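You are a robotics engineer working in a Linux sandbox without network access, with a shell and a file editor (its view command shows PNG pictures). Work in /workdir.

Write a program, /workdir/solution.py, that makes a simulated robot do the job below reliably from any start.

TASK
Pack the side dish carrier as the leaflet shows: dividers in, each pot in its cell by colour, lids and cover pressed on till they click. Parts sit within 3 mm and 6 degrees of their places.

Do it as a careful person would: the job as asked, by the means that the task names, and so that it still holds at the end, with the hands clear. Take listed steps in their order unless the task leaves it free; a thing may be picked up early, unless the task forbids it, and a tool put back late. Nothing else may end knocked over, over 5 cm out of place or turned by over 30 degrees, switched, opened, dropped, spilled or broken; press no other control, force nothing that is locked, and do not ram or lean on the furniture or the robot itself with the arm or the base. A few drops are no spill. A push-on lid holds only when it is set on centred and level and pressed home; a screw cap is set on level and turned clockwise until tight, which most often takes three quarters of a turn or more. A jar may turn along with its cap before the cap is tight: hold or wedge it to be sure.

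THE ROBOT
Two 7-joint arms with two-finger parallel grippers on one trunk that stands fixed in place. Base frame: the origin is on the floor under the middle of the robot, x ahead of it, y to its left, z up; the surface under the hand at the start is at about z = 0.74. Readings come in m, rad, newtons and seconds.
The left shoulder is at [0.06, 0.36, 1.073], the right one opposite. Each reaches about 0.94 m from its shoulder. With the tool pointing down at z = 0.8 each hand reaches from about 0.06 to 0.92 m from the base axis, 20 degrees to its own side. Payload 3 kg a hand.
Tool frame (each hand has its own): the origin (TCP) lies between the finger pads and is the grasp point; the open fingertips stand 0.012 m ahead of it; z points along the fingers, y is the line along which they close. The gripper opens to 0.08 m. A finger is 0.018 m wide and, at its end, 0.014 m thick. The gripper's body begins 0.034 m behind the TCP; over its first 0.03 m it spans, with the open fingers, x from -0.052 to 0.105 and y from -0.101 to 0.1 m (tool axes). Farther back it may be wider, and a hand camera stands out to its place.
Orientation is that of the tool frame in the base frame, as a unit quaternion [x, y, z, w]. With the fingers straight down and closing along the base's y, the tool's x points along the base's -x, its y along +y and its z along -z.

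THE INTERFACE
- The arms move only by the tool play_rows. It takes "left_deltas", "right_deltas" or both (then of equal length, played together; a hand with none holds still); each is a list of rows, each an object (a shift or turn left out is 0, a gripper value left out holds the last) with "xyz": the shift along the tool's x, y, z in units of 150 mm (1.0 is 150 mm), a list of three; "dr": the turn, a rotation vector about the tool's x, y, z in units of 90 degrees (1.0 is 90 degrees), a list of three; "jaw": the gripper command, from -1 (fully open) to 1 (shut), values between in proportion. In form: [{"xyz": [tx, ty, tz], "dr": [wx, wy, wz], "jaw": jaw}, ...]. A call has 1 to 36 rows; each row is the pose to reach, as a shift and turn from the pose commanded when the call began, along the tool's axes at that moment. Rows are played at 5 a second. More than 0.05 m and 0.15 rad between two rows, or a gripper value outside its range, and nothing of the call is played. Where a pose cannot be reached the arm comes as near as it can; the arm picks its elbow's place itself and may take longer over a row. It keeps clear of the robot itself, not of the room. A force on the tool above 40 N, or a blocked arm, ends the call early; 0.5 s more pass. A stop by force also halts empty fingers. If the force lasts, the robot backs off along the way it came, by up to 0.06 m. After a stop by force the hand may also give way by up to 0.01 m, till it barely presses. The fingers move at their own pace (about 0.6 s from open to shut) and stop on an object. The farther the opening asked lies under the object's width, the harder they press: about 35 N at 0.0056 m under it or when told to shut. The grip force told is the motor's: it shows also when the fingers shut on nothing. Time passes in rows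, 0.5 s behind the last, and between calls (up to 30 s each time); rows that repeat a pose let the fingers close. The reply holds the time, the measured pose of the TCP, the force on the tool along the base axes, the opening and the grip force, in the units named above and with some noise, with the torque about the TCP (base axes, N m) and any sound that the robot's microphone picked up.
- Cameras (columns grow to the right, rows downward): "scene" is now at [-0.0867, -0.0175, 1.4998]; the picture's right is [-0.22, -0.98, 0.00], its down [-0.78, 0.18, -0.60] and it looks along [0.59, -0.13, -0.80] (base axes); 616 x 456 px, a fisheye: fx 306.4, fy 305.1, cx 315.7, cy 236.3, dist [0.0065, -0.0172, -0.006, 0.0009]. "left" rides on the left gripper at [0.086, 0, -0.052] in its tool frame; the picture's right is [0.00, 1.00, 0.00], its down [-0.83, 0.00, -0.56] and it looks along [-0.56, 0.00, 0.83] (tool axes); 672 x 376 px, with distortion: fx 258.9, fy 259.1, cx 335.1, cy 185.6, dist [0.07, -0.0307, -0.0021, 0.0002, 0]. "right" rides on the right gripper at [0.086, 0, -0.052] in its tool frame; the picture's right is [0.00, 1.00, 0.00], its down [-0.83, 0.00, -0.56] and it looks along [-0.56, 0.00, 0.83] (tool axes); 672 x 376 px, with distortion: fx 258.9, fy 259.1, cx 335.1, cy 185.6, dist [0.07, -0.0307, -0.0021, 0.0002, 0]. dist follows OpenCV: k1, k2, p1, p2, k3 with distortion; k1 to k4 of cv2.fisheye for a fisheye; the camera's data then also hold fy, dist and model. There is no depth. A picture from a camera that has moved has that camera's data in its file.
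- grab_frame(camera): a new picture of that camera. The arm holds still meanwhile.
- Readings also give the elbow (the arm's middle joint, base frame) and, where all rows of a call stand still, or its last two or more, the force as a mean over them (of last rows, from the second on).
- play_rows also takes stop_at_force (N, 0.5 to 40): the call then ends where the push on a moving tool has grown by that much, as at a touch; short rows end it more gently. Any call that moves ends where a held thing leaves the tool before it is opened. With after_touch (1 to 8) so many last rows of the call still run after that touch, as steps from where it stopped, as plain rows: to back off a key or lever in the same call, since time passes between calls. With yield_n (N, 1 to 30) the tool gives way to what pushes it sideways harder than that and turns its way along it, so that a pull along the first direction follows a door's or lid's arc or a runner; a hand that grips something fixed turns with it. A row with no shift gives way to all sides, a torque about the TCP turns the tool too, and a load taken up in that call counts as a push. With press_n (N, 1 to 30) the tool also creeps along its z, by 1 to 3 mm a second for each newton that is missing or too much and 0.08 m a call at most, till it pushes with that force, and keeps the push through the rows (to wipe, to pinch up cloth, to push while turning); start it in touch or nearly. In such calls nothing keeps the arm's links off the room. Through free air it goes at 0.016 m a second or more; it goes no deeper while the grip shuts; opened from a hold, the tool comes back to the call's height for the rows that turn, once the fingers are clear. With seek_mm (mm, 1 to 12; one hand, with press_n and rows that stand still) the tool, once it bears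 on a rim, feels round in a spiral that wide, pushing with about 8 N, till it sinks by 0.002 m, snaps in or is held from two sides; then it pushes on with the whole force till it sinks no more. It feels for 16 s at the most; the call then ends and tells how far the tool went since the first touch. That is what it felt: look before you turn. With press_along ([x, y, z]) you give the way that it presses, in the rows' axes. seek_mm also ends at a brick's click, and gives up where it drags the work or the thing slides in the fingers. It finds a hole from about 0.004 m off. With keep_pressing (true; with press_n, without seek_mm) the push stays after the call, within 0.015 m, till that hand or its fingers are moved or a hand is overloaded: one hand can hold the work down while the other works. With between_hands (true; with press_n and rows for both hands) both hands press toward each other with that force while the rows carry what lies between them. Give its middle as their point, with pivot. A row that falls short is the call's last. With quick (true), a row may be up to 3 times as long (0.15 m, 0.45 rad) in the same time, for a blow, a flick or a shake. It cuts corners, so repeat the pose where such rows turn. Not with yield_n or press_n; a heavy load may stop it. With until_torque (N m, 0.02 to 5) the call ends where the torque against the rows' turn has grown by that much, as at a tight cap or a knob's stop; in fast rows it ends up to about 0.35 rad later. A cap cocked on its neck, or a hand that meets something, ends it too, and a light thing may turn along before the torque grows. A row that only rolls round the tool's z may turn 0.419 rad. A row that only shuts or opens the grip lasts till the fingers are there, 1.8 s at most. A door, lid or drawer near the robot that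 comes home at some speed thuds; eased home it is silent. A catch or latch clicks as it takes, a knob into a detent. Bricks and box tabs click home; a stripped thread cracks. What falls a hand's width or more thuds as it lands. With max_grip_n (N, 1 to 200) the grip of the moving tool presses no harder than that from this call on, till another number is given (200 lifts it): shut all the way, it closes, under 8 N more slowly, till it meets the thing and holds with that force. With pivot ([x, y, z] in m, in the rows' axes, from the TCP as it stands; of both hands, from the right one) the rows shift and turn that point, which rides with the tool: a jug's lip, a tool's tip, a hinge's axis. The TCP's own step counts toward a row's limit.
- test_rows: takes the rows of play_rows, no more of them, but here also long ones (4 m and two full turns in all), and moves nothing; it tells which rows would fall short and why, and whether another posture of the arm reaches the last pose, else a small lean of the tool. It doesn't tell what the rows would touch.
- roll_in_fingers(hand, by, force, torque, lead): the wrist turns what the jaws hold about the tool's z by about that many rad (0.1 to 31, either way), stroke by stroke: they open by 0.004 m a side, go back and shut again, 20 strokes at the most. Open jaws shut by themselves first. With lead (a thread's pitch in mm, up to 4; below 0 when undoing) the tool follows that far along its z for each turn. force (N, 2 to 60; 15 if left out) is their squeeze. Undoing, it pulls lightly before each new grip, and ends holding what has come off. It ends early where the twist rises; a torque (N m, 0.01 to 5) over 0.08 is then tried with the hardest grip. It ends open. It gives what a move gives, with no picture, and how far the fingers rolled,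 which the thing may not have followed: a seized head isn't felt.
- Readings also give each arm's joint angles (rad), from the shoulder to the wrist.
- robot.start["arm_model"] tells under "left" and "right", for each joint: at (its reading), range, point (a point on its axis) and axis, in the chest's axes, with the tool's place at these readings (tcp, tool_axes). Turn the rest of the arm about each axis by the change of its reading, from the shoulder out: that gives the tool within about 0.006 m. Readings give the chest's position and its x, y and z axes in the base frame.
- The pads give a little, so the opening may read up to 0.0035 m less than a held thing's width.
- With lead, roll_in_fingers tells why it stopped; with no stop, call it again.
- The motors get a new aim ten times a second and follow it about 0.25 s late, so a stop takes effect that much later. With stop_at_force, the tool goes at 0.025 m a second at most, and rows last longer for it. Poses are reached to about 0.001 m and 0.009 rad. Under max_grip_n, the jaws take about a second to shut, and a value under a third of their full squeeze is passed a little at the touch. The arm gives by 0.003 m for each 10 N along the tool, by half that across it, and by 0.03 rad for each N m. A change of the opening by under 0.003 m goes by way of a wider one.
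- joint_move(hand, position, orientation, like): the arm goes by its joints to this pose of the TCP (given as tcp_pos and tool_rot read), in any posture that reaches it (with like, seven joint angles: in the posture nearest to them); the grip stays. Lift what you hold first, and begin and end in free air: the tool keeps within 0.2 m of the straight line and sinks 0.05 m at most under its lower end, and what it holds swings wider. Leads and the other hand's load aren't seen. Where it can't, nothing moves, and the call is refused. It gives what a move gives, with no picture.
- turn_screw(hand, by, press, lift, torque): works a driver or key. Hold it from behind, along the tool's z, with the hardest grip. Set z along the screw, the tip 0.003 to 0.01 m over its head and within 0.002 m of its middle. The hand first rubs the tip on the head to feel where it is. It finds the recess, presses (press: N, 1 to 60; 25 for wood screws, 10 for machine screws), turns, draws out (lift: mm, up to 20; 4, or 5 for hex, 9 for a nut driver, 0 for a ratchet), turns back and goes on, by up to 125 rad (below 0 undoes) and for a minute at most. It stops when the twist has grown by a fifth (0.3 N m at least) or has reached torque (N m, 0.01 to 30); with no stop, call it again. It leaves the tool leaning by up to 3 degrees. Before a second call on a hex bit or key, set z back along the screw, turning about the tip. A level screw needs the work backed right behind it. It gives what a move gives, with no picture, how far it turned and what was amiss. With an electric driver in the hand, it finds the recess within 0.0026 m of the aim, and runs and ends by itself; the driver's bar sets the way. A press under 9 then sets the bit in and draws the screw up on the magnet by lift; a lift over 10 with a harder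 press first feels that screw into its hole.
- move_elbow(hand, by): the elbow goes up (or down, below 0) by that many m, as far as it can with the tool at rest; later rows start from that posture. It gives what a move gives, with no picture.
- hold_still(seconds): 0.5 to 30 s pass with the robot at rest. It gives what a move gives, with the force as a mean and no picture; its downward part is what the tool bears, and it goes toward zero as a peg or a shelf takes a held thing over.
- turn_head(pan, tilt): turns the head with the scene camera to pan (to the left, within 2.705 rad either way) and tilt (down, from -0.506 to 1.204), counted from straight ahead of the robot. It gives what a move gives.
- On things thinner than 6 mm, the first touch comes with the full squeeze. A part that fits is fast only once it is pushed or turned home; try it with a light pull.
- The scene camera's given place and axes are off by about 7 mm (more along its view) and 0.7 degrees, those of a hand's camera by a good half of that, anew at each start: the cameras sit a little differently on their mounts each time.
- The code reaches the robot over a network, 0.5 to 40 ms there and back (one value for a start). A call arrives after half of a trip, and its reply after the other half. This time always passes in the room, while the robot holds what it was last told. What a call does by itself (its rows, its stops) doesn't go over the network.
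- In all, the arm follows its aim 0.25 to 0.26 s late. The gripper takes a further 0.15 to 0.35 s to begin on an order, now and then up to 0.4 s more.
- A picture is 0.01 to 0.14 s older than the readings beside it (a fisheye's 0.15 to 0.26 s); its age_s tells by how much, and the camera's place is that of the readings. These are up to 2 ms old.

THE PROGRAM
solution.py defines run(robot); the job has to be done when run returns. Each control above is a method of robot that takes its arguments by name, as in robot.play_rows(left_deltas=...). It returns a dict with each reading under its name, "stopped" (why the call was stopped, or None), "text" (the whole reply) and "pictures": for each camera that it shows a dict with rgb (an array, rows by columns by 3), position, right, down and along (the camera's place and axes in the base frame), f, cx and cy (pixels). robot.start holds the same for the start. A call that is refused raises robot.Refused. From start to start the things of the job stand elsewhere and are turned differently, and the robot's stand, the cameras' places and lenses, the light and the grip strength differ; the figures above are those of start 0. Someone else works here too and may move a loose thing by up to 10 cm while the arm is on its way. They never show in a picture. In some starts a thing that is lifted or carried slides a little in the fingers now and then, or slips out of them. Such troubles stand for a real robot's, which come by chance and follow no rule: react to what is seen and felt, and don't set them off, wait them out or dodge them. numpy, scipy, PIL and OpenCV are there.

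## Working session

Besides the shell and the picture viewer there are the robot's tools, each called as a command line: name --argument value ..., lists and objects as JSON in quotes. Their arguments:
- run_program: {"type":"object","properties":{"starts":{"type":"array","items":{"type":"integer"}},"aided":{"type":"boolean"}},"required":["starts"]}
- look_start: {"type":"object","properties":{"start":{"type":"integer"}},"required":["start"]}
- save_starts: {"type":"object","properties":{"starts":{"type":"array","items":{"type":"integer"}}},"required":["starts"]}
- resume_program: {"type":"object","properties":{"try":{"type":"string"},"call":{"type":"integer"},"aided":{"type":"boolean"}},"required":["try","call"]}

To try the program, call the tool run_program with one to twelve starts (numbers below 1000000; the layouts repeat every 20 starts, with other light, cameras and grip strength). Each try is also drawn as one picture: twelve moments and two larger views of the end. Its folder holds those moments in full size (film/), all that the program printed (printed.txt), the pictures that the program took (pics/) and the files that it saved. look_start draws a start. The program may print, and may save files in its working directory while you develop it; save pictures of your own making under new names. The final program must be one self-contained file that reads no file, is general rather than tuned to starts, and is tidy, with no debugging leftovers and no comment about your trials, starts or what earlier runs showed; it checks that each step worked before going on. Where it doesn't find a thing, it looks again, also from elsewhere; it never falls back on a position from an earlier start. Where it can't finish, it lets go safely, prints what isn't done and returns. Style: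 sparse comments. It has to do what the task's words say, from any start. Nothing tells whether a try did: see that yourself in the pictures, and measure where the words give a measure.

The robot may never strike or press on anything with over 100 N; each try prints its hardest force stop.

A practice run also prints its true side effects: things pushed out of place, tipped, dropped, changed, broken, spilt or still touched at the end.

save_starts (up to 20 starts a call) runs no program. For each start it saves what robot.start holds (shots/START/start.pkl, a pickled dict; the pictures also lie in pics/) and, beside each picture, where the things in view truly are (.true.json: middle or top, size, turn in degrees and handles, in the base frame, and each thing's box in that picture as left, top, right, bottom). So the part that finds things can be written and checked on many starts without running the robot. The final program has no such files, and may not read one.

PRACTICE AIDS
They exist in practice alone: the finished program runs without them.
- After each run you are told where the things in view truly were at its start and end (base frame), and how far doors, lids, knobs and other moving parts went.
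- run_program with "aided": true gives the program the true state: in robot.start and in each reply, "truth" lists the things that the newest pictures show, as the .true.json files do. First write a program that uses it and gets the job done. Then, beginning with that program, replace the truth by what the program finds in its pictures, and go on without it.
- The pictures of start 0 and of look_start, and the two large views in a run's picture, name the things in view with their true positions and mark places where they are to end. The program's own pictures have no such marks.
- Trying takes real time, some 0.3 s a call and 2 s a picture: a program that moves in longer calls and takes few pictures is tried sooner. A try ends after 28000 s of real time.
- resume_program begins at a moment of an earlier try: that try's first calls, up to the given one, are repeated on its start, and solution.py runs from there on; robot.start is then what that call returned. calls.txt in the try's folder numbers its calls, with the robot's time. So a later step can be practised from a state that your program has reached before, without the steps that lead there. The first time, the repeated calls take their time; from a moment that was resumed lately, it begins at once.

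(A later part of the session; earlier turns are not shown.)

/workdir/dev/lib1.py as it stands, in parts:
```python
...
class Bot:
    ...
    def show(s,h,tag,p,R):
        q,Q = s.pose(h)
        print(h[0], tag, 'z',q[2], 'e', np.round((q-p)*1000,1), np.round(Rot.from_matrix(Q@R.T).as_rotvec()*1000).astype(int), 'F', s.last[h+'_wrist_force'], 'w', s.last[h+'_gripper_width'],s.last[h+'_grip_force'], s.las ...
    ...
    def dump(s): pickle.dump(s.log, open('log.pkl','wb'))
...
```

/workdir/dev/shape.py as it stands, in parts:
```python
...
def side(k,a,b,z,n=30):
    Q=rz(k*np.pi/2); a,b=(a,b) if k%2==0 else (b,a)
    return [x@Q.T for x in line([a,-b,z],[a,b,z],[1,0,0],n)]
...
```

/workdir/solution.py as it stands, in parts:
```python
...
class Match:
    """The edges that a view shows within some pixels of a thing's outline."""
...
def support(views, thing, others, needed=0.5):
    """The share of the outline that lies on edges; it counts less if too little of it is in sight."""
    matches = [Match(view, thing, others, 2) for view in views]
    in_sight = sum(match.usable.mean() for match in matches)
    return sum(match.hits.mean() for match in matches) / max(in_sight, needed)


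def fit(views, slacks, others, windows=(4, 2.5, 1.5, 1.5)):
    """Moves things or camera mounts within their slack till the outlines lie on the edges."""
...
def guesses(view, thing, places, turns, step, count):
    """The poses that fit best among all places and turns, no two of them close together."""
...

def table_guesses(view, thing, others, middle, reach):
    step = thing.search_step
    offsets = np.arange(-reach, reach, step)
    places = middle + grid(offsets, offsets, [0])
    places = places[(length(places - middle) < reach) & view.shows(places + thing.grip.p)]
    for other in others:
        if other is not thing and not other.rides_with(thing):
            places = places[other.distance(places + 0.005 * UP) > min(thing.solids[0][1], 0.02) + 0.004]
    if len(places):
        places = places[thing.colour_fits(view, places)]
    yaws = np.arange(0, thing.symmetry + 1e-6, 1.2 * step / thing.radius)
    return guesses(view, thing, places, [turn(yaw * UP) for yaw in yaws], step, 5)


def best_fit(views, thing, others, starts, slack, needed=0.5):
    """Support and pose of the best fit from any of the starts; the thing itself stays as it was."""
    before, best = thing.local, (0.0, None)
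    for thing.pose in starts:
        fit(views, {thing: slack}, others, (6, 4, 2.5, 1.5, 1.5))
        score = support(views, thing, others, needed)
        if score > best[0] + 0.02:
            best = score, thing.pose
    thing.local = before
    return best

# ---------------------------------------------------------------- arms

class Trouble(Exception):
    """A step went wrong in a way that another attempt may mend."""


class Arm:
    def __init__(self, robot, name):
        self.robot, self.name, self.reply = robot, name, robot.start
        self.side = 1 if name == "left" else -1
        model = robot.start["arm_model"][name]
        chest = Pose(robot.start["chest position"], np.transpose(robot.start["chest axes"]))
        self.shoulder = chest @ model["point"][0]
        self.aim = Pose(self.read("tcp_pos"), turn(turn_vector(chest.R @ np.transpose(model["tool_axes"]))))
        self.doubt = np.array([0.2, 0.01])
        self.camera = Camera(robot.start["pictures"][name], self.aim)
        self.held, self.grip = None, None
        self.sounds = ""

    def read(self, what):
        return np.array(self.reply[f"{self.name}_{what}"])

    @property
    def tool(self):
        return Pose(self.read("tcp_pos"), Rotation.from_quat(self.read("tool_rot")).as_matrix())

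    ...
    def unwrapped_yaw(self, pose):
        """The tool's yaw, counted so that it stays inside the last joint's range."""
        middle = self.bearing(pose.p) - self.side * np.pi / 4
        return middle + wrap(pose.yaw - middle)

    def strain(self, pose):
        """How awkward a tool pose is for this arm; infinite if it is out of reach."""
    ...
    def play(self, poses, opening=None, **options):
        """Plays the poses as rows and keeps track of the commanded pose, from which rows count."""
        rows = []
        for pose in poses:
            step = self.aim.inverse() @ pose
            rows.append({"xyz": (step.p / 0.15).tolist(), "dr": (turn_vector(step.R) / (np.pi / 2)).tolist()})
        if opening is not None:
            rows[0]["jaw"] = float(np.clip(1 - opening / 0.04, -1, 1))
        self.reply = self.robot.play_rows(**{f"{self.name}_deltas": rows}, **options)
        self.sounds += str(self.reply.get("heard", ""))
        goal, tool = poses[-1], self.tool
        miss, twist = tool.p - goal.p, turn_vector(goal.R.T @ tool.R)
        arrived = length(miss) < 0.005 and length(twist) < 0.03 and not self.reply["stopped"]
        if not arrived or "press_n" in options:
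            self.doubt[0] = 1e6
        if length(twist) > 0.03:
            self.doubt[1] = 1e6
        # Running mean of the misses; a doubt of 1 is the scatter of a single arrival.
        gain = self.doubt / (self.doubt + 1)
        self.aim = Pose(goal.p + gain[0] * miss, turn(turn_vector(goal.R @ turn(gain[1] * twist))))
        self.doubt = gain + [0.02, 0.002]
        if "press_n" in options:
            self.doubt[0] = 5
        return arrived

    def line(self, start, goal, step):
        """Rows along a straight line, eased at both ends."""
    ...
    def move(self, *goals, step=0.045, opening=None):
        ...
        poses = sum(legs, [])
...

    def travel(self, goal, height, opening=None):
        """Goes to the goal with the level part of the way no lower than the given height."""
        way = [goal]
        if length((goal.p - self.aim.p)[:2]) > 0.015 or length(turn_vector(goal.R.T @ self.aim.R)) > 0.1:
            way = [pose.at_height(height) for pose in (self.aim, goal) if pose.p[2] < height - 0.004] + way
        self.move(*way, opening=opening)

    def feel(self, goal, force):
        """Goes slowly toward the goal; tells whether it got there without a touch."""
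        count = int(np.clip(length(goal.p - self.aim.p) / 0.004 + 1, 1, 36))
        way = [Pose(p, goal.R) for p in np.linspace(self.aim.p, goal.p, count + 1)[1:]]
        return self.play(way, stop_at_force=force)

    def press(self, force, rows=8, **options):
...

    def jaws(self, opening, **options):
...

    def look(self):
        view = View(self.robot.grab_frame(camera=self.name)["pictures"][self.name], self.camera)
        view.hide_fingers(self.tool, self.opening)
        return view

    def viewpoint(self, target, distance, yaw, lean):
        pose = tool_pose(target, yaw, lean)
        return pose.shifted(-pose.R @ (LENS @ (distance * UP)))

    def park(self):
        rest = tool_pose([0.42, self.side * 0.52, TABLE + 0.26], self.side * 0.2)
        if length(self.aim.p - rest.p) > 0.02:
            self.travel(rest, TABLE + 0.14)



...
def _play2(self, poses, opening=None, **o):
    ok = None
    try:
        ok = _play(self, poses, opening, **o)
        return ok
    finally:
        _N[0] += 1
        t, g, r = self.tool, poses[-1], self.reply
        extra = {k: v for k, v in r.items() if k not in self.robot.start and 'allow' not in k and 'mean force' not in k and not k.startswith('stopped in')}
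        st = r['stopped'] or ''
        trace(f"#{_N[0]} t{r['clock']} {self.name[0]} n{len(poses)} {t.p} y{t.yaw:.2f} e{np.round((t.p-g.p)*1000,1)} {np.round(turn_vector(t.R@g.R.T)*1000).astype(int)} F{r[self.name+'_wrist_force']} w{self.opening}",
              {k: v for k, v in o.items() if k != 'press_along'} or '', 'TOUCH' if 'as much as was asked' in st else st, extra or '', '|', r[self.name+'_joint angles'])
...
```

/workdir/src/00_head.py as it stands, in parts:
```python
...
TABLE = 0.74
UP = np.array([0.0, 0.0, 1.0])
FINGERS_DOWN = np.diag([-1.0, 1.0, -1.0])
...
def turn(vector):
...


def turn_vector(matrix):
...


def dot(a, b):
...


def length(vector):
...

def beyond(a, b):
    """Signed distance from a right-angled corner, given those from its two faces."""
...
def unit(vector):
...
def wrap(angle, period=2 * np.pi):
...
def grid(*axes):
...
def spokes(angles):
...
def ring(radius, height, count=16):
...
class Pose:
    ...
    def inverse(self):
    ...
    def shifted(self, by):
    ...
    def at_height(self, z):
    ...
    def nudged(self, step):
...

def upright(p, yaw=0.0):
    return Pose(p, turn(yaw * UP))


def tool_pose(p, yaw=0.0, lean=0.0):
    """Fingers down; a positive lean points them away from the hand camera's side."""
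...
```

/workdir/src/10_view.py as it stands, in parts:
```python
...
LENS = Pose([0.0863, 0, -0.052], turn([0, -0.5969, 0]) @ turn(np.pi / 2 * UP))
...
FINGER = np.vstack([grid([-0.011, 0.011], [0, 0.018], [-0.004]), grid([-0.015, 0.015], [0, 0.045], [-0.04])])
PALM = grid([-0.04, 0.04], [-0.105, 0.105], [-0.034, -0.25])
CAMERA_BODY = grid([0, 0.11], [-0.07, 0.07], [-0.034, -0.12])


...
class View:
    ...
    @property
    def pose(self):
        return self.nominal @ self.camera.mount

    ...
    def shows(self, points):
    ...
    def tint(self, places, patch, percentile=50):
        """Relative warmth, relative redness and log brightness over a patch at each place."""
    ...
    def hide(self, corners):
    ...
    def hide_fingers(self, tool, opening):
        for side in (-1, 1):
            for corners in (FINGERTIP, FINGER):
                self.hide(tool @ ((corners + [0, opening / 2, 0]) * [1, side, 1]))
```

View /workdir/dev/m.png

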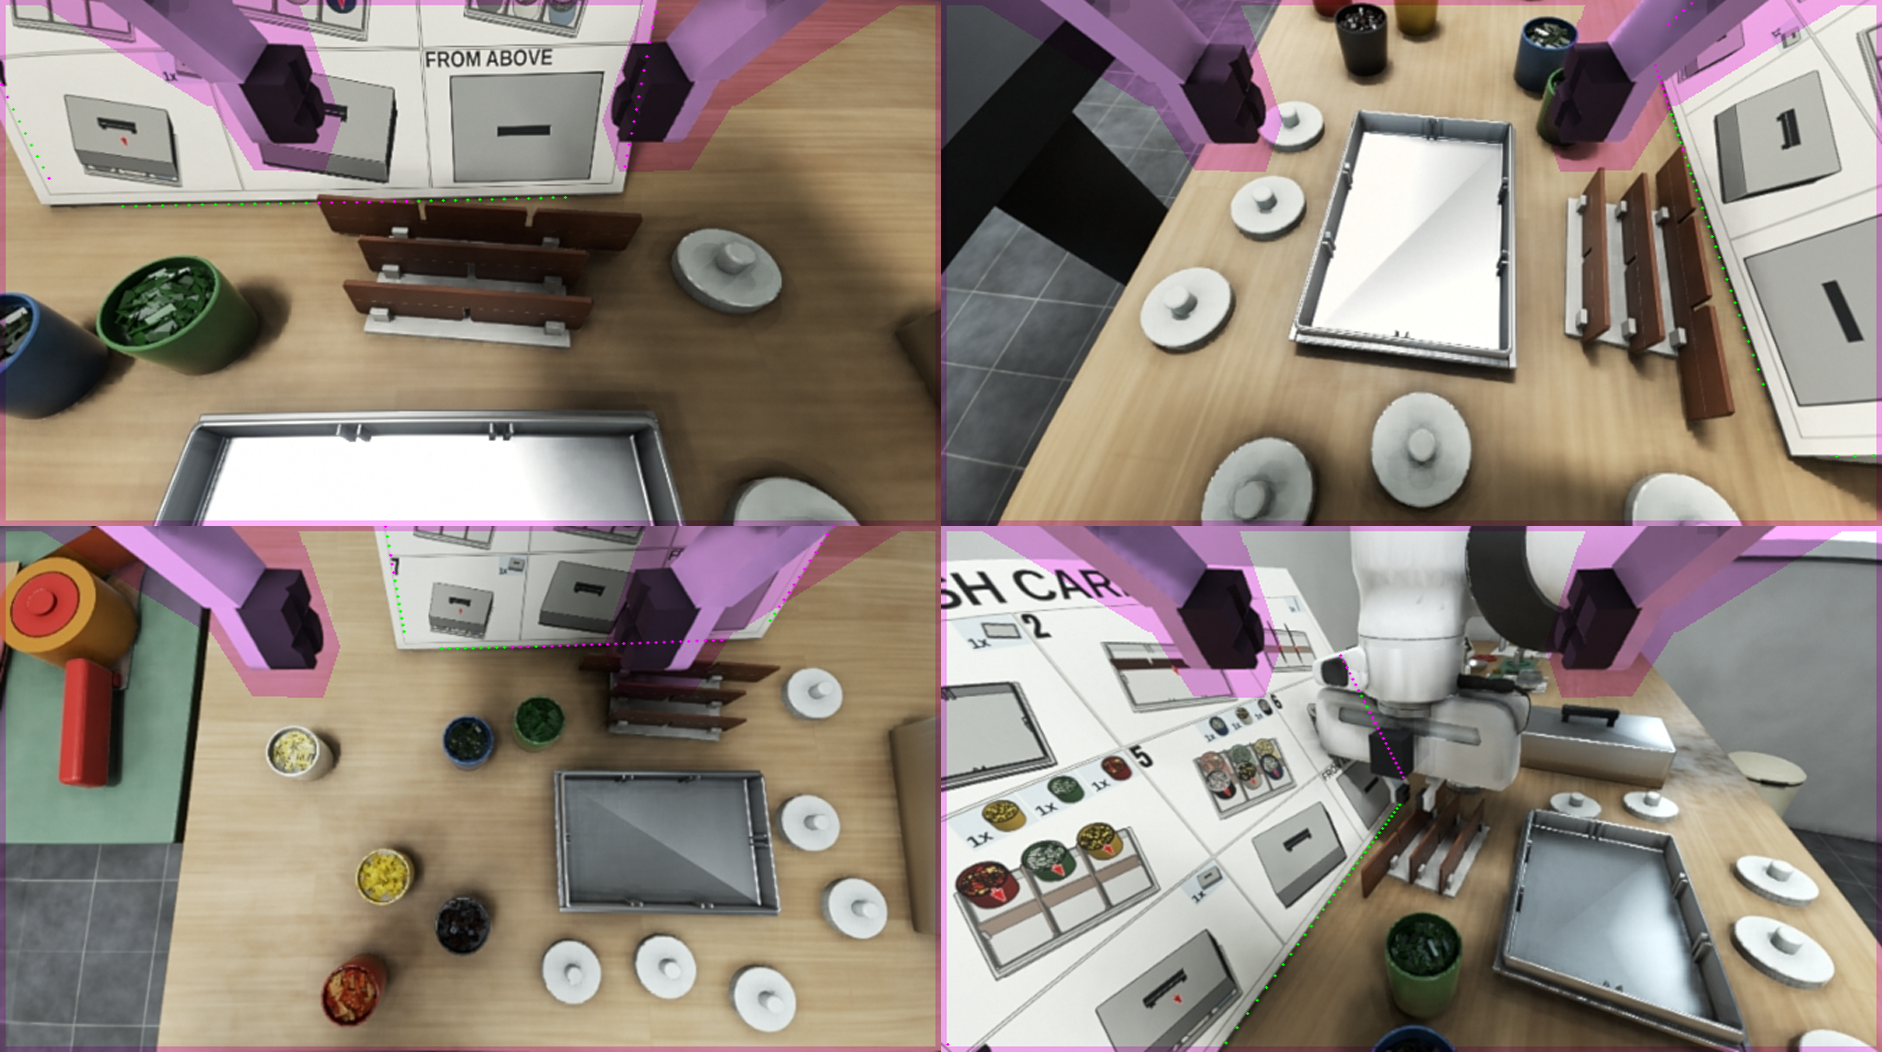

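```bash
cd /workdir && python - <<'E'
def sub(f,*pairs):
    s=open(f).read()
    for a,b in zip(pairs[::2],pairs[1::2]):
        assert s.count(a)==1,(f,a,s.count(a))
        s=s.replace(a,b)
    open(f,'w').write(s)
open('dev/sub.py','w').write('''def sub(f,*pairs):
    import glob
    f,=glob.glob('/workdir/src/'+f+'*') or [f]
    s=open(f).read()
    for a,b in zip(pairs[::2],pairs[1::2]):
        if isinstance(a,tuple):
            assert s.count(a[0])==1,(f,a[0],s.count(a[0]))
            i=s.index(a[0]);j=s.index(a[1],i+len(a[0])) if a[1] else len(s);s=s[:i]+b+s[j:]
            continue
        assert s.count(a)==1,(f,a,s.count(a))
        s=s.replace(a,b)
    open(f,'w').write(s)
''')
sub('src/00_head.py','''def upright(p, yaw=0.0):''','''def spin(yaw):
    return Pose(R=turn(yaw * UP))


def upright(p, yaw=0.0):''')
sub('src/10_view.py','''PALM = grid([-0.04, 0.04], [-0.105, 0.105], [-0.034, -0.25])
CAMERA_BODY = grid([0, 0.11], [-0.07, 0.07], [-0.034, -0.12])
''','''PALM = grid([-0.03, 0.03], [-0.104, 0.104], [-0.035, -0.13])
WRIST = grid([-0.05, 0.05], [-0.05, 0.05], [-0.1, -0.25])
CAMERA_BODY = grid([0, 0.11], [-0.023, 0.023], [-0.034, -0.1])
''','''                self.hide(tool @ ((corners + [0, opening / 2, 0]) * [1, side, 1]))
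''','''                self.hide(tool @ ((corners + [0, opening / 2, 0]) * [1, side, 1]))

    def hide_hand(self, tool, opening):
        self.hide_fingers(tool, opening)
        for corners in (PALM, WRIST, CAMERA_BODY):
            self.hide(tool @ corners)
''')
E
cat > src/20_things.py <<'E'

# ---------------------------------------------------------------- things

# How the opponent colours change outward across an edge.
TO_WOOD, FROM_BROWN, FROM_DARK, FROM_WHITE = (1, 0, 0), (0, -2, 0), (0, 0, 0.6), (0.33, 0, -0.6)
POT_CUES = {"red": (-0.1, -0.8, 0), "green": (0.3, 1, 0.1), "yellow": (-0.5, 0.5, 0.1),
            "black": (0.5, 0, 0.4), "white": (1.3, 0, -0.4), "blue": (1, 0, 0)}
POT_TINTS = {"red": (0.88, 0.6, 1.5), "green": (0.2, -0.38, 1.5), "yellow": (0.64, -0.07, 1.72),
             "black": (0.24, 0.03, 1.3), "white": (0.2, 0, 1.75), "blue": (-0.25, 0.03, 1.45)}


def arc(radius, height, middle, half, count, cue, shown=1):
    out = spokes(middle[:, None] + np.reshape(half, (-1, 1)) * (2 * np.arange(count) + 1 - count) / count)
    return radius * out + height * UP, np.cross(UP, out), out, cue, np.reshape(shown, (-1, 1, 1))


def bar(start, end, outward, count, cue, shown=1):
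    start, end, outward = (np.reshape(value, (-1, 1, 3)) for value in (start, end, outward))
    points = start + (end - start) * np.linspace(0.1, 0.9, count)[:, None]
    return points, end - start, outward, cue, np.reshape(shown, (-1, 1, 1))


def sides(half_x, half_y, height):
    """The ends and the outward direction of each side of a level rectangle."""
    for out in spokes(np.arange(4) * np.pi / 2).round():
        half, along = np.array([half_x, half_y, 0]), np.cross(UP, out)
        yield (out - along) * half + height * UP, (out + along) * half + height * UP, out


class Thing:
    """Has its origin under its middle, and rests on the table or rides with a holder."""

    solids = []  # half length, half width, corner radius, bottom, top
    symmetry = np.pi  # 0 if round
    rest = 0.0
    grip_height = 0.0
    search_step = 0.005
    sure = 0.85  # share of the outline that leaves no doubt

    def __init__(self, name):
        self.name, self.holder, self.local, self.found = name, None, Pose(), False

    @property
    def pose(self):
        return self.holder.pose @ self.local if self.holder else self.local

    @pose.setter
    def pose(self, pose):
        self.local = self.holder.pose.inverse() @ pose if self.holder else pose

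    @property
    def radius(self):
        return self.solids[0][0]

    @property
    def grip(self):
        return Pose(self.grip_height * UP)

    @property
    def level_slack(self):
        return np.array([0.01, 0.01, 0, 0, 0, 0.1 * bool(self.symmetry)])

    @property
    def search_yaws(self):
        return np.arange(0, self.symmetry + 1e-6, 1.2 * self.search_step / self.radius)

    @property
    def footprint(self):
        if not self.symmetry:
            return ring(self.radius, 0)
        return grid(np.linspace(-1, 1, 11), np.linspace(-1, 1, 7), [0]) * self.solids[0][:3]

    def nudge(self, step):
        self.local = (self.local @ self.grip).nudged(step) @ self.grip.inverse()

    def ride_with(self, holder):
        self.holder, self.pose = holder, self.pose

    def rides_with(self, other):
        return self.holder is other or isinstance(self.holder, Thing) and self.holder.rides_with(other)

    def offset_from(self, pose):
        """How far its farthest point is from where it would be in that pose."""
        step = pose.inverse() @ self.pose
        whole_turns = step.yaw - (wrap(step.yaw, self.symmetry) if self.symmetry else 0)
        return length(step @ spin(-whole_turns) @ self.footprint - self.footprint).max()

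    def distance(self, points):
        x, y, z = np.moveaxis(self.pose.inverse() @ points, -1, 0)
        nearest = np.inf
        for half_x, half_y, corner, bottom, top in self.solids:
            level = beyond(abs(x) - half_x + corner, abs(y) - half_y + corner) - corner
            nearest = np.minimum(nearest, beyond(level, np.maximum(bottom - z, z - top)))
        return nearest

    def outline(self, eye, count):
        """Edge points as seen from each eye, with their normals, their cues and whether they show."""
        edges = [np.broadcast_arrays(*edge, eye[:, None]) for edge in self.edges(eye, count)]
        points, along, outward, cues, shown, eyes = (np.concatenate(column, 1) for column in zip(*edges))
        normals = unit(np.cross(along, points - eyes))
        return points, normals * np.sign(dot(normals, outward))[..., None], cues, shown[..., 0] > 0

    def colour_fits(self, view, places):
        return np.ones(len(places), bool)


class Lane(Thing):
    """The room that an arm needs between its shoulder and a place."""

    def __init__(self, shoulder, place):
        super().__init__("lane")
        way = (place - shoulder)[:2]
        self.solids = [(length(way) / 2 + 0.13, 0.13, 0.13, -1, 1)]
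        self.pose = upright((shoulder + place) / 2, np.arctan2(way[1], way[0]))


class Leaflet(Thing):
    solids = [(0.213, 0.03, 0, 0, 0.305)]
    search_step, sure = 0.014, 0.75
    search_yaws = np.linspace(-0.6, 0.6, 17) - np.pi / 2
    slope = turn([-0.46, 0, 0])

    def distance(self, points):
        return super().distance(self.pose @ (self.pose.inverse() @ points @ self.slope - [0, 0.03, 0]))

    def edges(self, eye, count):
        corner, up = np.array([self.radius, 0, 0]), self.slope @ UP
        yield bar(-corner, corner, -up, 3 * count, TO_WOOD)
        for end in (-corner, corner):
            yield bar(end, end + 0.1 * up, end, count, TO_WOOD)

    def colour_fits(self, view, places):
        return view.tint(places, ring(0.025, 0), 20)[:, 0] < 0.1


class Pan(Thing):
    solids = [(0.1085, 0.0745, 0, 0, 0.016), (0.103, 0.069, 0, 0, 0.026)]
    search_step = 0.01
    floor, pitch = 0.004, 0.068

    def edges(self, eye, count):
        for flange, rim in zip(sides(0.1083, 0.0744, 0.0159), sides(0.103, 0.069, 0.0259)):
            over_flange, over_rim = eye - flange[0], eye - rim[0]
            wider = over_flange @ rim[2] * over_rim[:, 2] < over_rim @ rim[2] * over_flange[:, 2]
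            start, end, out = np.where(wider[:, None, None], flange, rim).swapaxes(0, 1)
            underside = np.outer(over_flange @ rim[2] > 0, 0.002 * UP)
            yield bar(start - underside, end - underside, out, 2 * count, TO_WOOD)


class Part(Thing):
    """A thing that is to end on a seat in the pan."""

    width, opening, release, squeeze = 0.0, 0.0, 0.0, 30
    depth = 0.0  # from free air down to the seat
    leans = (0, -0.2, 0.2, -0.4)
    pick_spins = seat_spins = (0, np.pi)
    clicks, needs_watching = False, False

    def __init__(self, name, seat):
        super().__init__(name)
        self.seat, self.clicked, self.done = seat, False, False

    def grasps(self):
        """Costs and tool poses in the part's frame."""
        for lean in self.leans:
            yield 5 * abs(lean), tool_pose((self.grip_height + 0.006 * abs(lean)) * UP, 0, lean)

    def tilted_by(self, grasp):
        """How the shutting fingers move the part."""
        return Pose()


class Divider(Part):
    rest, grip_height, search_step, sure = 0.005, 0.032, 0.0025, 0.7
    width, opening, release, depth = 0.003, 0.013, 0.012, 0.04
    needs_watching = True
    height = 0.034

    def __init__(self, name, seat, half_length):
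        super().__init__(name, seat)
        self.solids = [(half_length, 0.0015, 0, 0, self.height)]

    def edges(self, eye, count):
        top = self.height * UP
        for start, end, out in sides(self.radius - 0.0002, 0.0015, 0):
            facing, along = (eye - end) @ out > 0, np.cross(UP, out)
            yield bar(end, end + top, out + along, count, FROM_BROWN, facing != ((eye - end) @ along > 0))
            if out[1]:
                yield bar(start + top, end + top, out + UP, count, FROM_BROWN, ~facing)
                yield bar(start, end, out - UP, count, FROM_BROWN, facing)

    def colour_fits(self, view, places):
        warmth, redness, _ = view.tint(places, [0.026 * UP]).T
        return (redness > 0.09) & (redness < 0.4) & (warmth < 0.75)

    def grasps(self):
        """Beside the leaflet, the hand finds room by rolling, or by gripping higher or off the middle."""
        for roll, shift, rise, lean in grid([0, -0.08, 0.08, -0.16, 0.16], [0, -0.055, 0.055], [0, 0.004], [0, -0.25]):
            cost = 12 * abs(roll) + 40 * abs(shift) + 200 * rise + 8 * abs(lean)
            yield cost, Pose([shift, 0, self.grip_height + rise], turn([roll, 0, 0])) @ tool_pose([0, 0, 0], 0, lean)

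    def tilted_by(self, grasp):
        slot = Pose(0.004 * UP)
        return slot @ Pose(R=turn([np.arcsin(grasp.R[2, 1]), 0, 0])) @ slot.inverse()


class Pot(Part):
    solids = [(0.026, 0.026, 0.026, 0, 0.046)]
    symmetry, grip_height, sure = 0, 0.0475, 0.75
    width, opening, release, squeeze, depth = 0.052, 0.08, 0.06, 20, 0.04
    pick_spins = np.arange(24) * np.pi / 12
    seat_spins = grid(np.arange(4) * np.pi / 2, [0.6, np.pi / 4, 0.97]).sum(1)

    def __init__(self, colour, seat):
        super().__init__(f"{colour} pot", seat)
        self.colour = colour

    def edges(self, eye, count):
        foot, rim, low, high, cue = 0.0229, 0.0258, 0.001, 0.0458, POT_CUES[self.colour]
        near = np.arctan2(eye[:, 1], eye[:, 0])
        half = np.arccos(np.clip((foot + (rim - foot) * eye[:, 2] / high) / (length(eye[:, :2]) + 1e-9), -1, 1))
        yield arc(rim, high, near + np.pi, np.pi - half, 3 * count, cue)
        yield arc(foot, low, near, half, count, cue, half > 0.5)
        for out in (spokes(near + half), spokes(near - half)):
            yield bar(foot * out + low * UP, rim * out + high * UP, out, count // 2, cue, half > 1)

    def colour_fits(self, view, places):
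        eye = view.pose.p - places
        wall = 0.025 * spokes(np.arctan2(eye[:, 1:2], eye[:, :1]) + np.linspace(-0.8, 0.8, 7)) + 0.032 * UP
        nearest = length(view.tint(places, wall)[:, None] - list(POT_TINTS.values())).argmin(1)
        return (nearest == list(POT_TINTS).index(self.colour)) & (length(eye[:, :2]) > 0.35 * eye[:, 2])


class Lid(Part):
    solids = [(0.029, 0.029, 0.029, 0, 0.009), (0.008, 0.008, 0.008, 0, 0.023)]
    symmetry, grip_height = 0, 0.0235
    width, opening, release, depth = 0.016, 0.045, 0.03, 0.016
    pick_spins = seat_spins = np.arange(24) * np.pi / 12
    clicks = True
    on_pot = Pose(0.0395 * UP)

    def __init__(self, pot):
        super().__init__(f"lid of the {pot.name}", pot.seat @ self.on_pot)
        self.pot = pot

    def edges(self, eye, count):
        near = np.arctan2(eye[:, 1], eye[:, 0])
        yield arc(0.0291, 0.0091, near, np.pi, 4 * count, FROM_WHITE)

    def colour_fits(self, view, places):
        warmth, redness, brightness = view.tint(places, ring(0.017, 0.009, 8)).T
        return (np.hypot(warmth, redness) < 0.13) & (brightness > 1.45)


class Cover(Part):
    solids = [(0.108, 0.074, 0, 0, 0.057), (0.04, 0.007, 0, 0, 0.084)]
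    grip_height, search_step = 0.076, 0.006
    width, opening, release, squeeze, depth = 0.015, 0.045, 0.04, 60, 0.06
    leans = (0, -0.2, 0.2)
    clicks, needs_watching = True, True

    def edges(self, eye, count):
        for start, end, out in sides(0.10755, 0.0737, 0.05705):
            yield bar(start, end, out, 2 * count, TO_WOOD, (eye - end) @ out < 0)
        for start, end, out in sides(0.0393, 0.0066, 0.0824):
            yield bar(start, end, out, count, FROM_DARK, (eye - end) @ out < 0)

    def colour_fits(self, view, places):
        return view.tint(places, ring(0.002, 0.08, 3))[:, 2] < 1.55

E
cd dev && python - <<'E'
from sub import sub
sub('25',('def table_guesses','def best_fit'),'''def table_guesses(view, thing, others, middle, reach):
    """Likely poses on the free table around a place."""
    offsets = np.arange(-reach, reach, thing.search_step)
    places = grid(offsets, offsets, [0])
    places = places[length(places) < reach] + [middle[0], middle[1], TABLE + thing.rest]
    places = places[view.shows(places + thing.grip.p)]
    if len(places):
        places = places[thing.colour_fits(view, places)]
    places = places[is_free(places, thing, others)]
    return guesses(view, thing, places, [turn(yaw * UP) for yaw in thing.search_yaws], thing.search_step, 4)


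def is_free(places, thing, others):
    free = np.ones(len(places), bool)
    for other in others:
        if other is not thing and not other.rides_with(thing):
            free &= other.distance(places + 0.005 * UP) > 0.015
    return free


''')
sub('30','''        self.held, self.grip = None, None
        self.sounds = ""
''','''        self.held, self.sounds = None, ""
''','''    def tool(self):''','''    def pose(self):''','poses[-1], self.tool','poses[-1], self.pose',
('    def travel(','    def feel('),'',
('    def look(self)',None),'''    def look(self):
        view = View(self.robot.grab_frame(camera=self.name)["pictures"][self.name], self.camera)
        view.hide_fingers(self.pose, self.opening)
        return view

    def skin(self, pose, opening):
        """Points on the hand, the forearm and what is held, for a pose of the tool."""
        finger = FINGER_SKIN + [0, opening / 2, 0]
        points = [HAND_SKIN, finger, finger * [1, -1, 1]]
        if self.held:
            points.append(self.held.local @ self.held.footprint)
        forearm = np.linspace(pose @ (-0.25 * UP), self.shoulder + 0.2 * UP, 6)
        return np.vstack([pose @ np.vstack(points), forearm])

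''','''class Trouble(Exception):''','''FINGER_SKIN = np.vstack([grid([-0.009, 0.009], [0, 0.014], [0.012]), [0, 0.017, 0], [0, 0.028, -0.025]])
HAND_SKIN = np.vstack([grid([-0.025, 0, 0.025], np.linspace(-0.085, 0.085, 9), [-0.036]),
                       grid([-0.02, 0.02], [-0.096, 0.096], [-0.041]),
                       grid([-0.025, 0.025], [-0.103, 0.103], [-0.065, -0.11]),
                       grid([-0.05, 0.05, 0.08, 0.105], [-0.02, 0.02], [-0.034, -0.08]),
                       ring(0.09, -0.15, 8), ring(0.07, -0.28, 8)])


class Trouble(Exception):''','''# ---------------------------------------------------------------- arms
''','''# ---------------------------------------------------------------- arms
''')
sub('/workdir/dev/hooks.py','self.tool, poses','self.pose, poses')
E
cat > ../src/40_bench.py <<'E'

# ---------------------------------------------------------------- finding things and getting about

SEARCH_SPOTS = [(0.55, -0.12), (0.5, 0.2), (0.55, -0.42), (0.36, -0.05), (0.7, 0.15), (0.7, -0.25), (0.38, 0.35)]
MOUNT_SLACK = [0.006] * 3 + [0.01] * 3


def viewpoint(target, distance, yaw, lean):
    pose = tool_pose(target, yaw, lean)
    return pose.shifted(-pose.R @ (LENS @ (distance * UP)))


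class Bench:
    """Knows where things are, and moves the arms among them."""

    def __init__(self, robot, things):
        self.things = things
        self.arms = [Arm(robot, "right"), Arm(robot, "left")]
        self.busy = self.arms[0]

    @property
    def known(self):
        return [thing for thing in self.things if thing.found]

    def other(self, arm):
        return self.arms[arm is self.arms[0]]

    def obstacles(self, arm, *left_out):
        return [thing for thing in self.known if thing not in left_out and not thing.rides_with(arm)]

    def effort(self, arm, pose, opening, obstacles):
        """The cost of a tool pose in strain and crowding; infinite if it cannot be taken."""
        cost = arm.strain(pose)
        if cost < np.inf and obstacles:
            skin = arm.skin(pose, opening)
            gaps = np.array([thing.distance(skin).min() for thing in obstacles])
            cost += np.inf if gaps.min() < 0 else np.sum(12 * np.exp(-gaps / 0.005))
        return cost

    def go(self, arm, goal, opening=None):
        """Moves to the goal, over whatever is in the way."""
        obstacles, start = self.obstacles(arm), arm.aim
        for height in np.arange(min(start.p[2], goal.p[2]), TABLE + 0.5, 0.008):
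            first, last = (pose.at_height(max(height, pose.p[2])) for pose in (start, goal))
            swept = np.vstack([arm.skin(pose, width) for pose in arm.line(first, last, 0.015)
                               for width in {arm.opening, opening or arm.opening}])
            if all(thing.distance(swept).min() > 0.011 for thing in obstacles):
                break
        way = [high for high, low in ((first, start), (last, goal)) if high.p[2] > low.p[2]]
        arm.move(*way, goal, step=0.03 if arm.held else 0.045, opening=opening)

    def park(self, arm):
        rest = tool_pose([0.42, arm.side * 0.52, TABLE + 0.26], arm.side * 0.2)
        if length(arm.aim.p - rest.p) > 0.02:
            self.go(arm, rest)

    def use(self, arm):
        self.park(self.other(arm))
        self.busy = arm

    def vantage(self, arm, target, distance, yaw, lean, lanes=()):
        """The feasible viewpoint that is closest to the wanted one."""
        obstacles, best = self.obstacles(arm) + list(lanes), (np.inf, None)
        changes = grid(np.linspace(-3, 3, 31), np.linspace(-0.3, 0.6, 7), [1, 0.85, 1.15])
        costs = (changes - [0, 0, 1]) ** 2 @ [3, 12, 50]
        for index in np.argsort(costs):
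            if costs[index] < best[0]:
                swing, tip, scale = changes[index]
                pose = viewpoint(target, distance * scale, yaw + swing, lean + tip)
                cost = costs[index] + self.effort(arm, pose, 0.08, obstacles)
                best = (cost, pose) if cost < best[0] else best
        if best[1] is None:
            raise Trouble(f"the {arm.name} hand has no place to look from")
        return best[1]

    def look(self, arm, target, distance, yaw, lean):
        self.go(arm, self.vantage(arm, target, distance, yaw, lean), 0.08)
        return arm.look()

    def detect(self, thing, views, middle=None, reach=0.5, slack=0):
        """Searches the table in each view in turn, and judges the guesses by all of them."""
        best = (thing.sure - 0.2, None)
        for view in views:
            starts = table_guesses(view, thing, self.known, view.pose.p if middle is None else middle, reach)
            score, pose = best_fit(views, thing, self.known, starts, thing.level_slack + slack, 0.65)
            if score > best[0] and abs(pose.p[2] - TABLE) < 0.02 and is_free(pose.p[None], thing, self.known)[0]:
                best = score, pose
            if best[0] > thing.sure:
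                break
        if best[1] is not None:
            thing.holder, thing.pose, thing.found = None, best[1].at_height(TABLE + thing.rest), True
        return best[1] is not None

    def track(self, thing, views, dead_band=0.0, needed=0.4):
        """Measures a thing near where it was, and tells whether it is there."""
        score, pose = best_fit(views, thing, self.known, [thing.pose], thing.level_slack, needed)
        if score < thing.sure:
            offsets = np.linspace(-0.015, 0.015, 13)
            turns = [turn(yaw * UP) @ thing.pose.R for yaw in (np.linspace(-0.12, 0.12, 9) if thing.symmetry else [0])]
            starts = guesses(views[-1], thing, thing.pose.p + grid(offsets, offsets, [0]), turns, 0.0025, 3)
            score, pose = best_fit(views, thing, self.known, [thing.pose] + starts, thing.level_slack, needed)
        if score < thing.sure and not thing.holder and self.detect(thing, views[::-1], thing.pose.p, 0.13):
            if support(views, thing, self.known, needed) > score + 0.05:
                return True
            dead_band = 0.0
        if score < thing.sure - 0.25:
            return False
        if thing.offset_from(pose) > dead_band:
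            thing.pose = pose
        return True

    def notice_changes(self, view):
        for thing in self.known:
            if not thing.holder and length(thing.pose.p - view.pose.p) < 0.4:
                match = Match(view, thing, self.known, 4)
                if match.usable.mean() > 0.6 and match.weights.sum() < 0.4 * match.usable.sum():
                    self.detect(thing, [view], thing.pose.p, 0.13)

    def find(self, thing, slack=0):
        """Looks where the thing was, then all over the table."""
        spots = [thing.pose.p[:2]] * thing.found + SEARCH_SPOTS
        for x, y in spots:
            arm = self.arms[int(y > 0)]
            self.use(arm)
            bearing = arm.bearing((x, y))
            views = [self.look(arm, [x, y, TABLE], 0.36, bearing + arm.side * swing, -0.2) for swing in (0.4, -0.8)]
            if self.detect(thing, views, slack=slack):
                return
        raise Lost(f"the {thing.name} is nowhere to be seen standing on the table")

E
cat > ../src/50_pack.py <<'E'

# ---------------------------------------------------------------- packing

CELLS = {"red": (-1, 1), "green": (0, 1), "yellow": (1, 1), "black": (-1, -1), "white": (0, -1), "blue": (1, -1)}
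GRIP_SLACK = [0.004, 0, 0.004, 0, 0.1, 0]


class Packer(Bench):
    def __init__(self, robot):
        floor, pitch = Pan.floor, Pan.pitch
        self.pan, self.leaflet = Pan("pan"), Leaflet("leaflet")
        self.dividers = [Divider("long divider", upright([0, 0, floor]), 0.0995),
                         Divider("left short divider", upright([-pitch / 2, 0, floor], np.pi / 2), 0.0655),
                         Divider("right short divider", upright([pitch / 2, 0, floor], np.pi / 2), 0.0655)]
        self.pots = [Pot(colour, upright([x * pitch, y * pitch / 2, floor])) for colour, (x, y) in CELLS.items()]
        self.lids = [Lid(pot) for pot in self.pots]
        self.cover = Cover("cover", upright([0, 0, 0.016]))
        self.parts = self.dividers + self.pots + self.lids + [self.cover]
        super().__init__(robot, [self.pan, self.leaflet] + self.parts)

    def survey(self):
        """Finds everything, and learns from the pan and the lids how the hand cameras are mounted."""
        pan, wide, close = self.pan, [], []
        for x, y in SEARCH_SPOTS:
            self.use(self.arms[int(y > 0)])
            wide = [self.look(self.busy, [x, y, TABLE], 0.42, 0, -0.45)]
            self.detect(self.cover, wide, slack=[0, 0, 0.01, 0, 0, 0])
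            if self.detect(pan, wide, slack=[0, 0, 0.01, 0, 0, 0]):
                break
        else:
            raise Lost("the pan is nowhere to be seen")
        for arm in self.arms:
            self.use(arm)
            for yaw, lean in ((1.0, -0.15), (-0.3, -0.35), (-1.9, -0.1)):
                close.append(self.look(arm, pan.pose.p, 0.27, arm.side * yaw, lean))
            close.insert(0, self.look(arm, pan.pose.p + [0.17, 0, 0], 0.28, -arm.side * 0.3, -0.15))
            wide.append(self.look(arm, pan.pose.p + [0.02, arm.side * 0.27, 0], 0.4, 0, -0.25))
        mounts = {arm.camera: MOUNT_SLACK for arm in self.arms}
        fit(wide + close, {pan: pan.level_slack, **mounts}, [], (20, 14, 10, 6, 4, 2.5))
        marks = [pan] + [lid for lid in self.lids if self.detect(lid, wide + close)]
        fit(wide + close, {**{mark: mark.level_slack for mark in marks}, **mounts}, self.known)
        for thing in sorted(self.pots, key=lambda pot: pot.colour in ("black", "white")) + [self.cover]:
            self.detect(thing, wide + close)
        for thing in self.dividers + [self.leaflet]:
            self.detect(thing, close + wide)
        for part in self.parts:
            if not part.found:
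                self.find(part)

    def seat(self, part):
        """Where the part belongs, with the pan read as the leaflet shows it: from the robot's side."""
        pan = self.pan.pose
        return pan @ spin(np.pi * (pan.R[0, 1] < 0)) @ part.seat

    def target(self, part):
        return part.pot.pose @ part.on_pot if part in self.lids and not part.clicked else self.seat(part)

    def best_spin(self, arm, part, pose, spins, grasp, opening, near=None):
        """The cheapest of the turns that leave the part looking the same."""
        obstacles, options = self.obstacles(arm, part), []
        for yaw in spins:
            tool = pose @ spin(yaw) @ grasp
            cost = self.effort(arm, tool, opening, obstacles) + arm.strain(tool.shifted(0.08 * UP))
            options.append((cost + (0 if near is None else 0.2 * abs(arm.unwrapped_yaw(tool) - near)), yaw))
        return min(options)

    def plan(self, part, target):
        """Chooses the arm, the grasp and the turns at both ends."""
        best = (np.inf,)
        for arm in self.arms:
            for cost, grasp in part.grasps():
                cost += 1.5 * (arm is not self.busy)
                pick_cost, pick_spin = self.best_spin(arm, part, part.pose, part.pick_spins, grasp, part.opening)
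                if cost + pick_cost < best[0]:
                    near = arm.unwrapped_yaw(part.pose @ spin(pick_spin) @ grasp)
                    held = Pose(grasp.p, part.tilted_by(grasp).R.T @ grasp.R)
                    seat_cost, seat_spin = self.best_spin(arm, part, target.shifted(0.004 * UP), part.seat_spins,
                                                          held, part.release, near)
                    if cost + pick_cost + seat_cost < best[0]:
                        best = cost + pick_cost + seat_cost, arm, grasp, pick_spin, seat_spin
        if best[0] == np.inf:
            raise Lost(f"no hand can take the {part.name} to its place")
        return best[1:]

    def post_watcher(self, arm, part, target):
        """Brings the free hand to where its camera sees the part and the pan from the side."""
        watcher = self.other(arm)
        lanes = [Lane(arm.shoulder, pose.p) for pose in (target, part.pose)]
        across = abs(target.R[1, 0]) > 0.7
        yaw = -watcher.side * (0.7 if across else 1.3)
        self.go(watcher, self.vantage(watcher, target.p + 0.03 * UP, 0.35, yaw, 0.33, lanes), 0.08)

    def pick(self, part):
        """Takes the part from where it is seen last; returns the arm and the turn to seat it with."""
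        arm, grasp, pick_spin, seat_spin = self.plan(part, self.target(part))
        self.use(arm)
        expected = part.pose = part.pose @ spin(pick_spin)
        yaw = expected.yaw
        if part in self.dividers:
            yaw -= 0.7 * np.sign(yaw)
        view = self.look(arm, expected @ (0.6 * part.grip.p), 0.17 + part.radius, yaw, -0.2 * bool(part.symmetry))
        if part.holder:
            self.keep_track(self.pan, [view], 0.001)
        self.keep_track(part, [view], 0.0012 * bool(part.symmetry))
        self.notice_changes(view)
        if length(part.pose.p - expected.p) > 0.01 or abs(wrap(part.pose.yaw - expected.yaw)) > 0.1 * bool(part.symmetry) + 7 * (not part.symmetry):
            raise Moved(f"the {part.name} has moved")
        if not part.symmetry:
            part.pose = Pose(part.pose.p, expected.R)
        tool = part.pose @ grasp
        self.go(arm, tool @ Pose(-0.03 * UP), part.opening)
        if part.needs_watching:
            self.post_watcher(arm, part, self.target(part))
        if not arm.feel(tool, 4) and length(arm.pose.p - tool.p) > 0.003:
            raise Trouble(f"the hand met something on its way down to the {part.name}")
        if support([arm.look()], part, self.known, 0.3, 0.003) < 0.35:
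            raise Trouble(f"the {part.name} is not between the fingers")
        tilt = part.tilted_by(grasp)
        part.pose = part.pose @ tilt
        arm.play([Pose(part.pose @ grasp.p, tool.R)] * 3, 0, max_grip_n=part.squeeze)
        if not max(part.width - 0.005, 0.0012) < arm.opening < part.width + 0.002:
            raise Trouble(f"the fingers shut to {arm.opening * 1000:.1f} mm on the {part.name}")
        part.ride_with(arm)
        axes = grasp.R.T @ tilt.R
        part.local = Pose((part.local @ grasp.p) * [1, 0, 1] - axes @ grasp.p, axes)
        arm.held = part
        arm.move(arm.aim.shifted(0.015 * part.pose.R[:, 2]), step=0.008)
        return arm, seat_spin

    def keep_track(self, thing, views, dead_band=0.0, needed=0.4):
        if not self.track(thing, views, dead_band, needed):
            raise Missing(thing)

    def check_grip(self, part, views):
        """Measures how the part sits in the fingers."""
        score, pose = best_fit(views, part, [], [part.pose], GRIP_SLACK, 0.3)
        if score < part.sure:
            offsets, held = np.linspace(-0.015, 0.015, 16), part.pose
            places = held @ grid(offsets, [0], offsets)
            turns = [held.R @ turn([0, pitch, 0]) for pitch in np.linspace(-0.3, 0.3, 21)]
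            starts = [start for view in views for start in guesses(view, part, places, turns, 0.002, 3)]
            score, pose = best_fit(views, part, [], [held] + starts, GRIP_SLACK, 0.3)
        if score > support(views, part, [], 0.3, 0.001) + 0.15 and part.offset_from(pose) > 0.0015:
            print(f"The {part.name} has slid by {part.offset_from(pose) * 1000:.0f} mm in the fingers.")
            part.pose = pose

    def place(self, arm, part, seat_spin):
        def tool(height):
            return (self.target(part) @ spin(seat_spin)).shifted(height * UP) @ part.local.inverse()

        hover = tool(part.depth + 0.008)
        if part in self.lids and not part.clicked:
            hover = tool(0.075)
        self.go(arm, hover)
        views = [arm.look()]
        if part.needs_watching:
            views.append(self.other(arm).look())
            views[1].hide_hand(arm.pose, arm.opening)
        self.check_grip(part, views)
        self.keep_track(self.pan, views, 0.002 if part is self.cover else 0.001, 0.25)
        if part in self.lids and not part.clicked:
            self.keep_track(part.pot, views, 0.002, 0.25)
        arm.move(tool(part.depth), step=0.015)
        arm.sounds = ""
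        goal = tool(0)
        arm.feel(goal.shifted(-0.005 * UP), 4)
        if part.clicks and not part.clicked:
            self.press_till_click(arm, part, goal)
        elif arm.pose.p[2] > goal.p[2] + 0.002 and part in self.dividers:
            arm.press(10, 10, yield_n=3)
        if arm.pose.p[2] > goal.p[2] + (0.018 if part in self.dividers else 0.004):
            raise Trouble(f"the {part.name} stopped {(arm.pose.p[2] - goal.p[2]) * 1000:.0f} mm over its seat")
        self.let_go(arm, self.pan, self.seat(part).p[2])
        if part in self.lids:
            part.pot.holder, part.pot.local = part, part.on_pot.inverse()

    def press_till_click(self, arm, part, goal):
        arm.press(15, 5)
        if "snap" not in arm.sounds:
            arm.press(28, 8)
        if "snap" not in arm.sounds:
            arm.press(28, 8, seek_mm=4)
        part.clicked = "snap" in arm.sounds
        if not part.clicked:
            raise Trouble(f"the {part.name} did not click")

    def let_go(self, arm, holder, height):
        part = arm.held
        part.ride_with(holder)
        part.pose = upright(part.pose.p, part.pose.yaw).at_height(height)
        arm.held = None
        arm.jaws(part.release)
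        arm.move(arm.aim.shifted(0.03 * UP), step=0.02)

    def inspect(self, arm, parts):
        """Looks into the pan and marks which of the parts sit in their places."""
        view = self.look(arm, self.pan.pose.p + 0.03 * UP, 0.25, arm.pose.yaw, -0.4)
        if self.cover not in parts:
            self.keep_track(self.pan, [view])
        for part in parts:
            self.keep_track(part, [view])
            part.done = part.offset_from(self.seat(part)) < (0.003 if part.symmetry else 0.002)

    def recover(self, trouble):
        arm = self.busy
        if arm.held and arm.opening < max(arm.held.width - 0.008, 0.0012):
            arm.held.ride_with(None)
            arm.held = None
        raise Lost(str(trouble))

    def pack(self):
        self.survey()
        for part in self.parts:
            for _ in range(4):
                try:
                    arm, seat_spin = self.pick(part)
                    self.place(arm, part, seat_spin)
                    self.inspect(arm, [part])
                except Moved as trouble:
                    print(trouble)
                except Trouble as trouble:
                    self.recover(trouble)
                if part.done:
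                    break
            else:
                raise Lost(f"the {part.name} would not go into its place")


def run(robot):
    packer = Packer(robot)
    try:
        packer.pack()
    except Lost as reason:
        print(f"Giving up: {reason}.")
    for arm in packer.arms:
        if not arm.held:
            packer.park(arm)
E
python - <<'E'
from sub import sub
sub('30','''class Arm:''','''class Moved(Trouble):
    """A thing was seen in a new place."""


class Missing(Trouble):
    def __init__(self, thing):
        super().__init__(f"the {thing.name} is not where it was")
        self.thing = thing


class Lost(Exception):
    """The job cannot be finished."""


class Arm:''')
sub('25','''        self.hits = self.weights * (abs(self.offsets) < np.maximum(1.2, 0.0007 / pixel[:, 0]))

''','''
    def hits(self, tolerance):
        return self.weights * (abs(self.offsets) < np.maximum(1.2, tolerance * length(self.normals)))

''','def support(views, thing, others, needed=0.5):','def support(views, thing, others, needed=0.5, tolerance=0.0007):',
'Match(view, thing, others, 2) for','Match(view, thing, others, round(tolerance * 3000)) for','match.hits.mean()','match.hits(tolerance).mean()')
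E
cat > hooks.py <<'E'


# ---- development hooks
import pickle as _pk, time as _time, builtins as _bi
_LOG = []
_TR = open('trace.txt', 'w')
_P = []
def trace(*a):
    _bi.print(*a, file=_TR, flush=True)
def print(*a):
    trace('PRINT', *a); _bi.print(*a)
np.set_printoptions(suppress=True, linewidth=200, precision=4)
def _mm(v): return np.round(np.array(v) * 1000, 1)
_play, _look = Arm.play, Arm.look
_N = [0]
def _play2(self, poses, opening=None, **o):
    try:
        return _play(self, poses, opening, **o)
    finally:
        t, g, r = self.pose, poses[-1], self.reply
        extra = {k: v for k, v in r.items() if k not in self.robot.start and 'allow' not in k and 'mean force' not in k and not k.startswith('stopped in')}
        st = r['stopped'] or ''
        trace(f"  #{_N[0]} t{r['clock']} {self.name[0]} n{len(poses)} {t.p} y{t.yaw:.2f} e{_mm(t.p-g.p)} {np.round(turn_vector(t.R@g.R.T)*1000).astype(int)} F{r[self.name+'_wrist_force']} w{self.opening}",
              {k: v for k, v in o.items() if k != 'press_along'} or '', 'TOUCH' if 'as much as was asked' in st else st, extra or '', '|', r[self.name+'_joint angles'])
def _state():
    return {t.name: (t.pose.p, t.pose.R, getattr(t.holder, 'name', None)) for t in _P[0].known} if _P else {}
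def _look2(self):
    v = _look(self)
    trace(f'  #{_N[0]} picture {len(_LOG)} {self.name}')
    pic = dict(v.picture); pic['rgb'] = cv2.imencode('.png', pic['rgb'])[1]
    _LOG.append((self.name, pic, {k: x for k, x in self.robot.last.items() if k != 'pictures'}, f'#{_N[0]}', (self.camera.mount.p, self.camera.mount.R), _state(), self.robot.truth))
    v.index = len(_LOG) - 1
    return v
Arm.play, Arm.look = _play2, _look2
class _Spy:
    def __init__(s, r): s._r = r; s.start = s.last = r.start; s.Refused = r.Refused; s.truth = None
    def __getattr__(s, n):
        def f(**k):
            r = getattr(s._r, n)(**k); _N[0] += 1
            if n == 'grab_frame': s.truth = r.get('truth')
            elif 'clock' in r: s.last = r
            return r
        return f
_NAMES = dict(red='kimchi', green='spinach', yellow='radish', black='black', white='sprout', blue='seaweed')
def _err(t):
    T = _P[0].arms[0].robot.truth
    key = 'lid' if isinstance(t, Lid) else _NAMES[t.colour] if isinstance(t, Pot) else 'short' if 'short' in t.name else t.name
    E = [t.pose.p[:2] - x['centre'][:2] for x in T or [] if key in x['name']]
    return f'err{_mm(min(E, key=length))}' if E else ''
def _wrap(cls, name):
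    f = getattr(cls, name)
    def g(self, thing, views, *a, **k):
        p0, t0 = thing.pose, _time.process_time()
        oth = [] if name == 'check_grip' else self.known
        s0 = support(views, thing, oth, .25) if thing.found else 0
        ex = ''
        if name != 'detect':
            s, p = best_fit(views, thing, oth, [p0], GRIP_SLACK if name == 'check_grip' else thing.level_slack, .25)
            if p: ex = f'fit {s:.2f} {_mm((p@thing.grip.p-p0@thing.grip.p)@(p0.R if name == "check_grip" else np.eye(3)))} {_mm(turn_vector(p0.R.T@p.R)).round().astype(int)}'
        r = f(self, thing, views, *a, **k)
        trace(f'{name} {thing.name} {r} {s0:.2f}->{support(views, thing, oth, .25):.2f} {ex} at {thing.pose.p} y{thing.pose.yaw:.3f} moved {thing.offset_from(p0)*1000:.1f} {_err(thing)} {_time.process_time()-t0:.0f}s')
        return r
    setattr(cls, name, g)
_wrap(Bench, 'detect'); _wrap(Bench, 'track'); _wrap(Packer, 'check_grip')
_init, _plan, _insp = Packer.__init__, Packer.plan, Packer.inspect
def _init2(self, robot):
    _init(self, robot); _P.append(self)
def _plan2(self, part, *a):
    r = _plan(self, part, *a)
    trace('PLAN', part.name, *[x.name if isinstance(x, Arm) else f'{_mm(x.p)} {turn_vector(x.R@FINGERS_DOWN).round(2)}' if isinstance(x, Pose) else np.round(x, 2) for x in r or []])
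    return r
def _insp2(self, arm, parts, *a):
    r = _insp(self, arm, parts, *a)
    trace('INSPECT', [(p.name, bool(p.done), round(float(p.offset_from(self.seat(p))) * 1000, 1)) for p in parts])
    return r
Packer.__init__, Packer.plan, Packer.inspect = _init2, _plan2, _insp2
_run = run
def run(robot):
    try:
        _run(_Spy(robot))
    finally:
        _pk.dump(_LOG, open('log.pkl', 'wb'))
        _pk.dump(robot.start, open('start.pkl', 'wb'))
E
cd .. && cat src/*.py dev/hooks.py > solution.py && python -m pyflakes solution.py 2>/dev/null; python -c "import ast;ast.parse(open('solution.py').read())"; df -h /workdir | tail -1
```

```text
/dev/vda        252G  1.8G   80G   3% /
```

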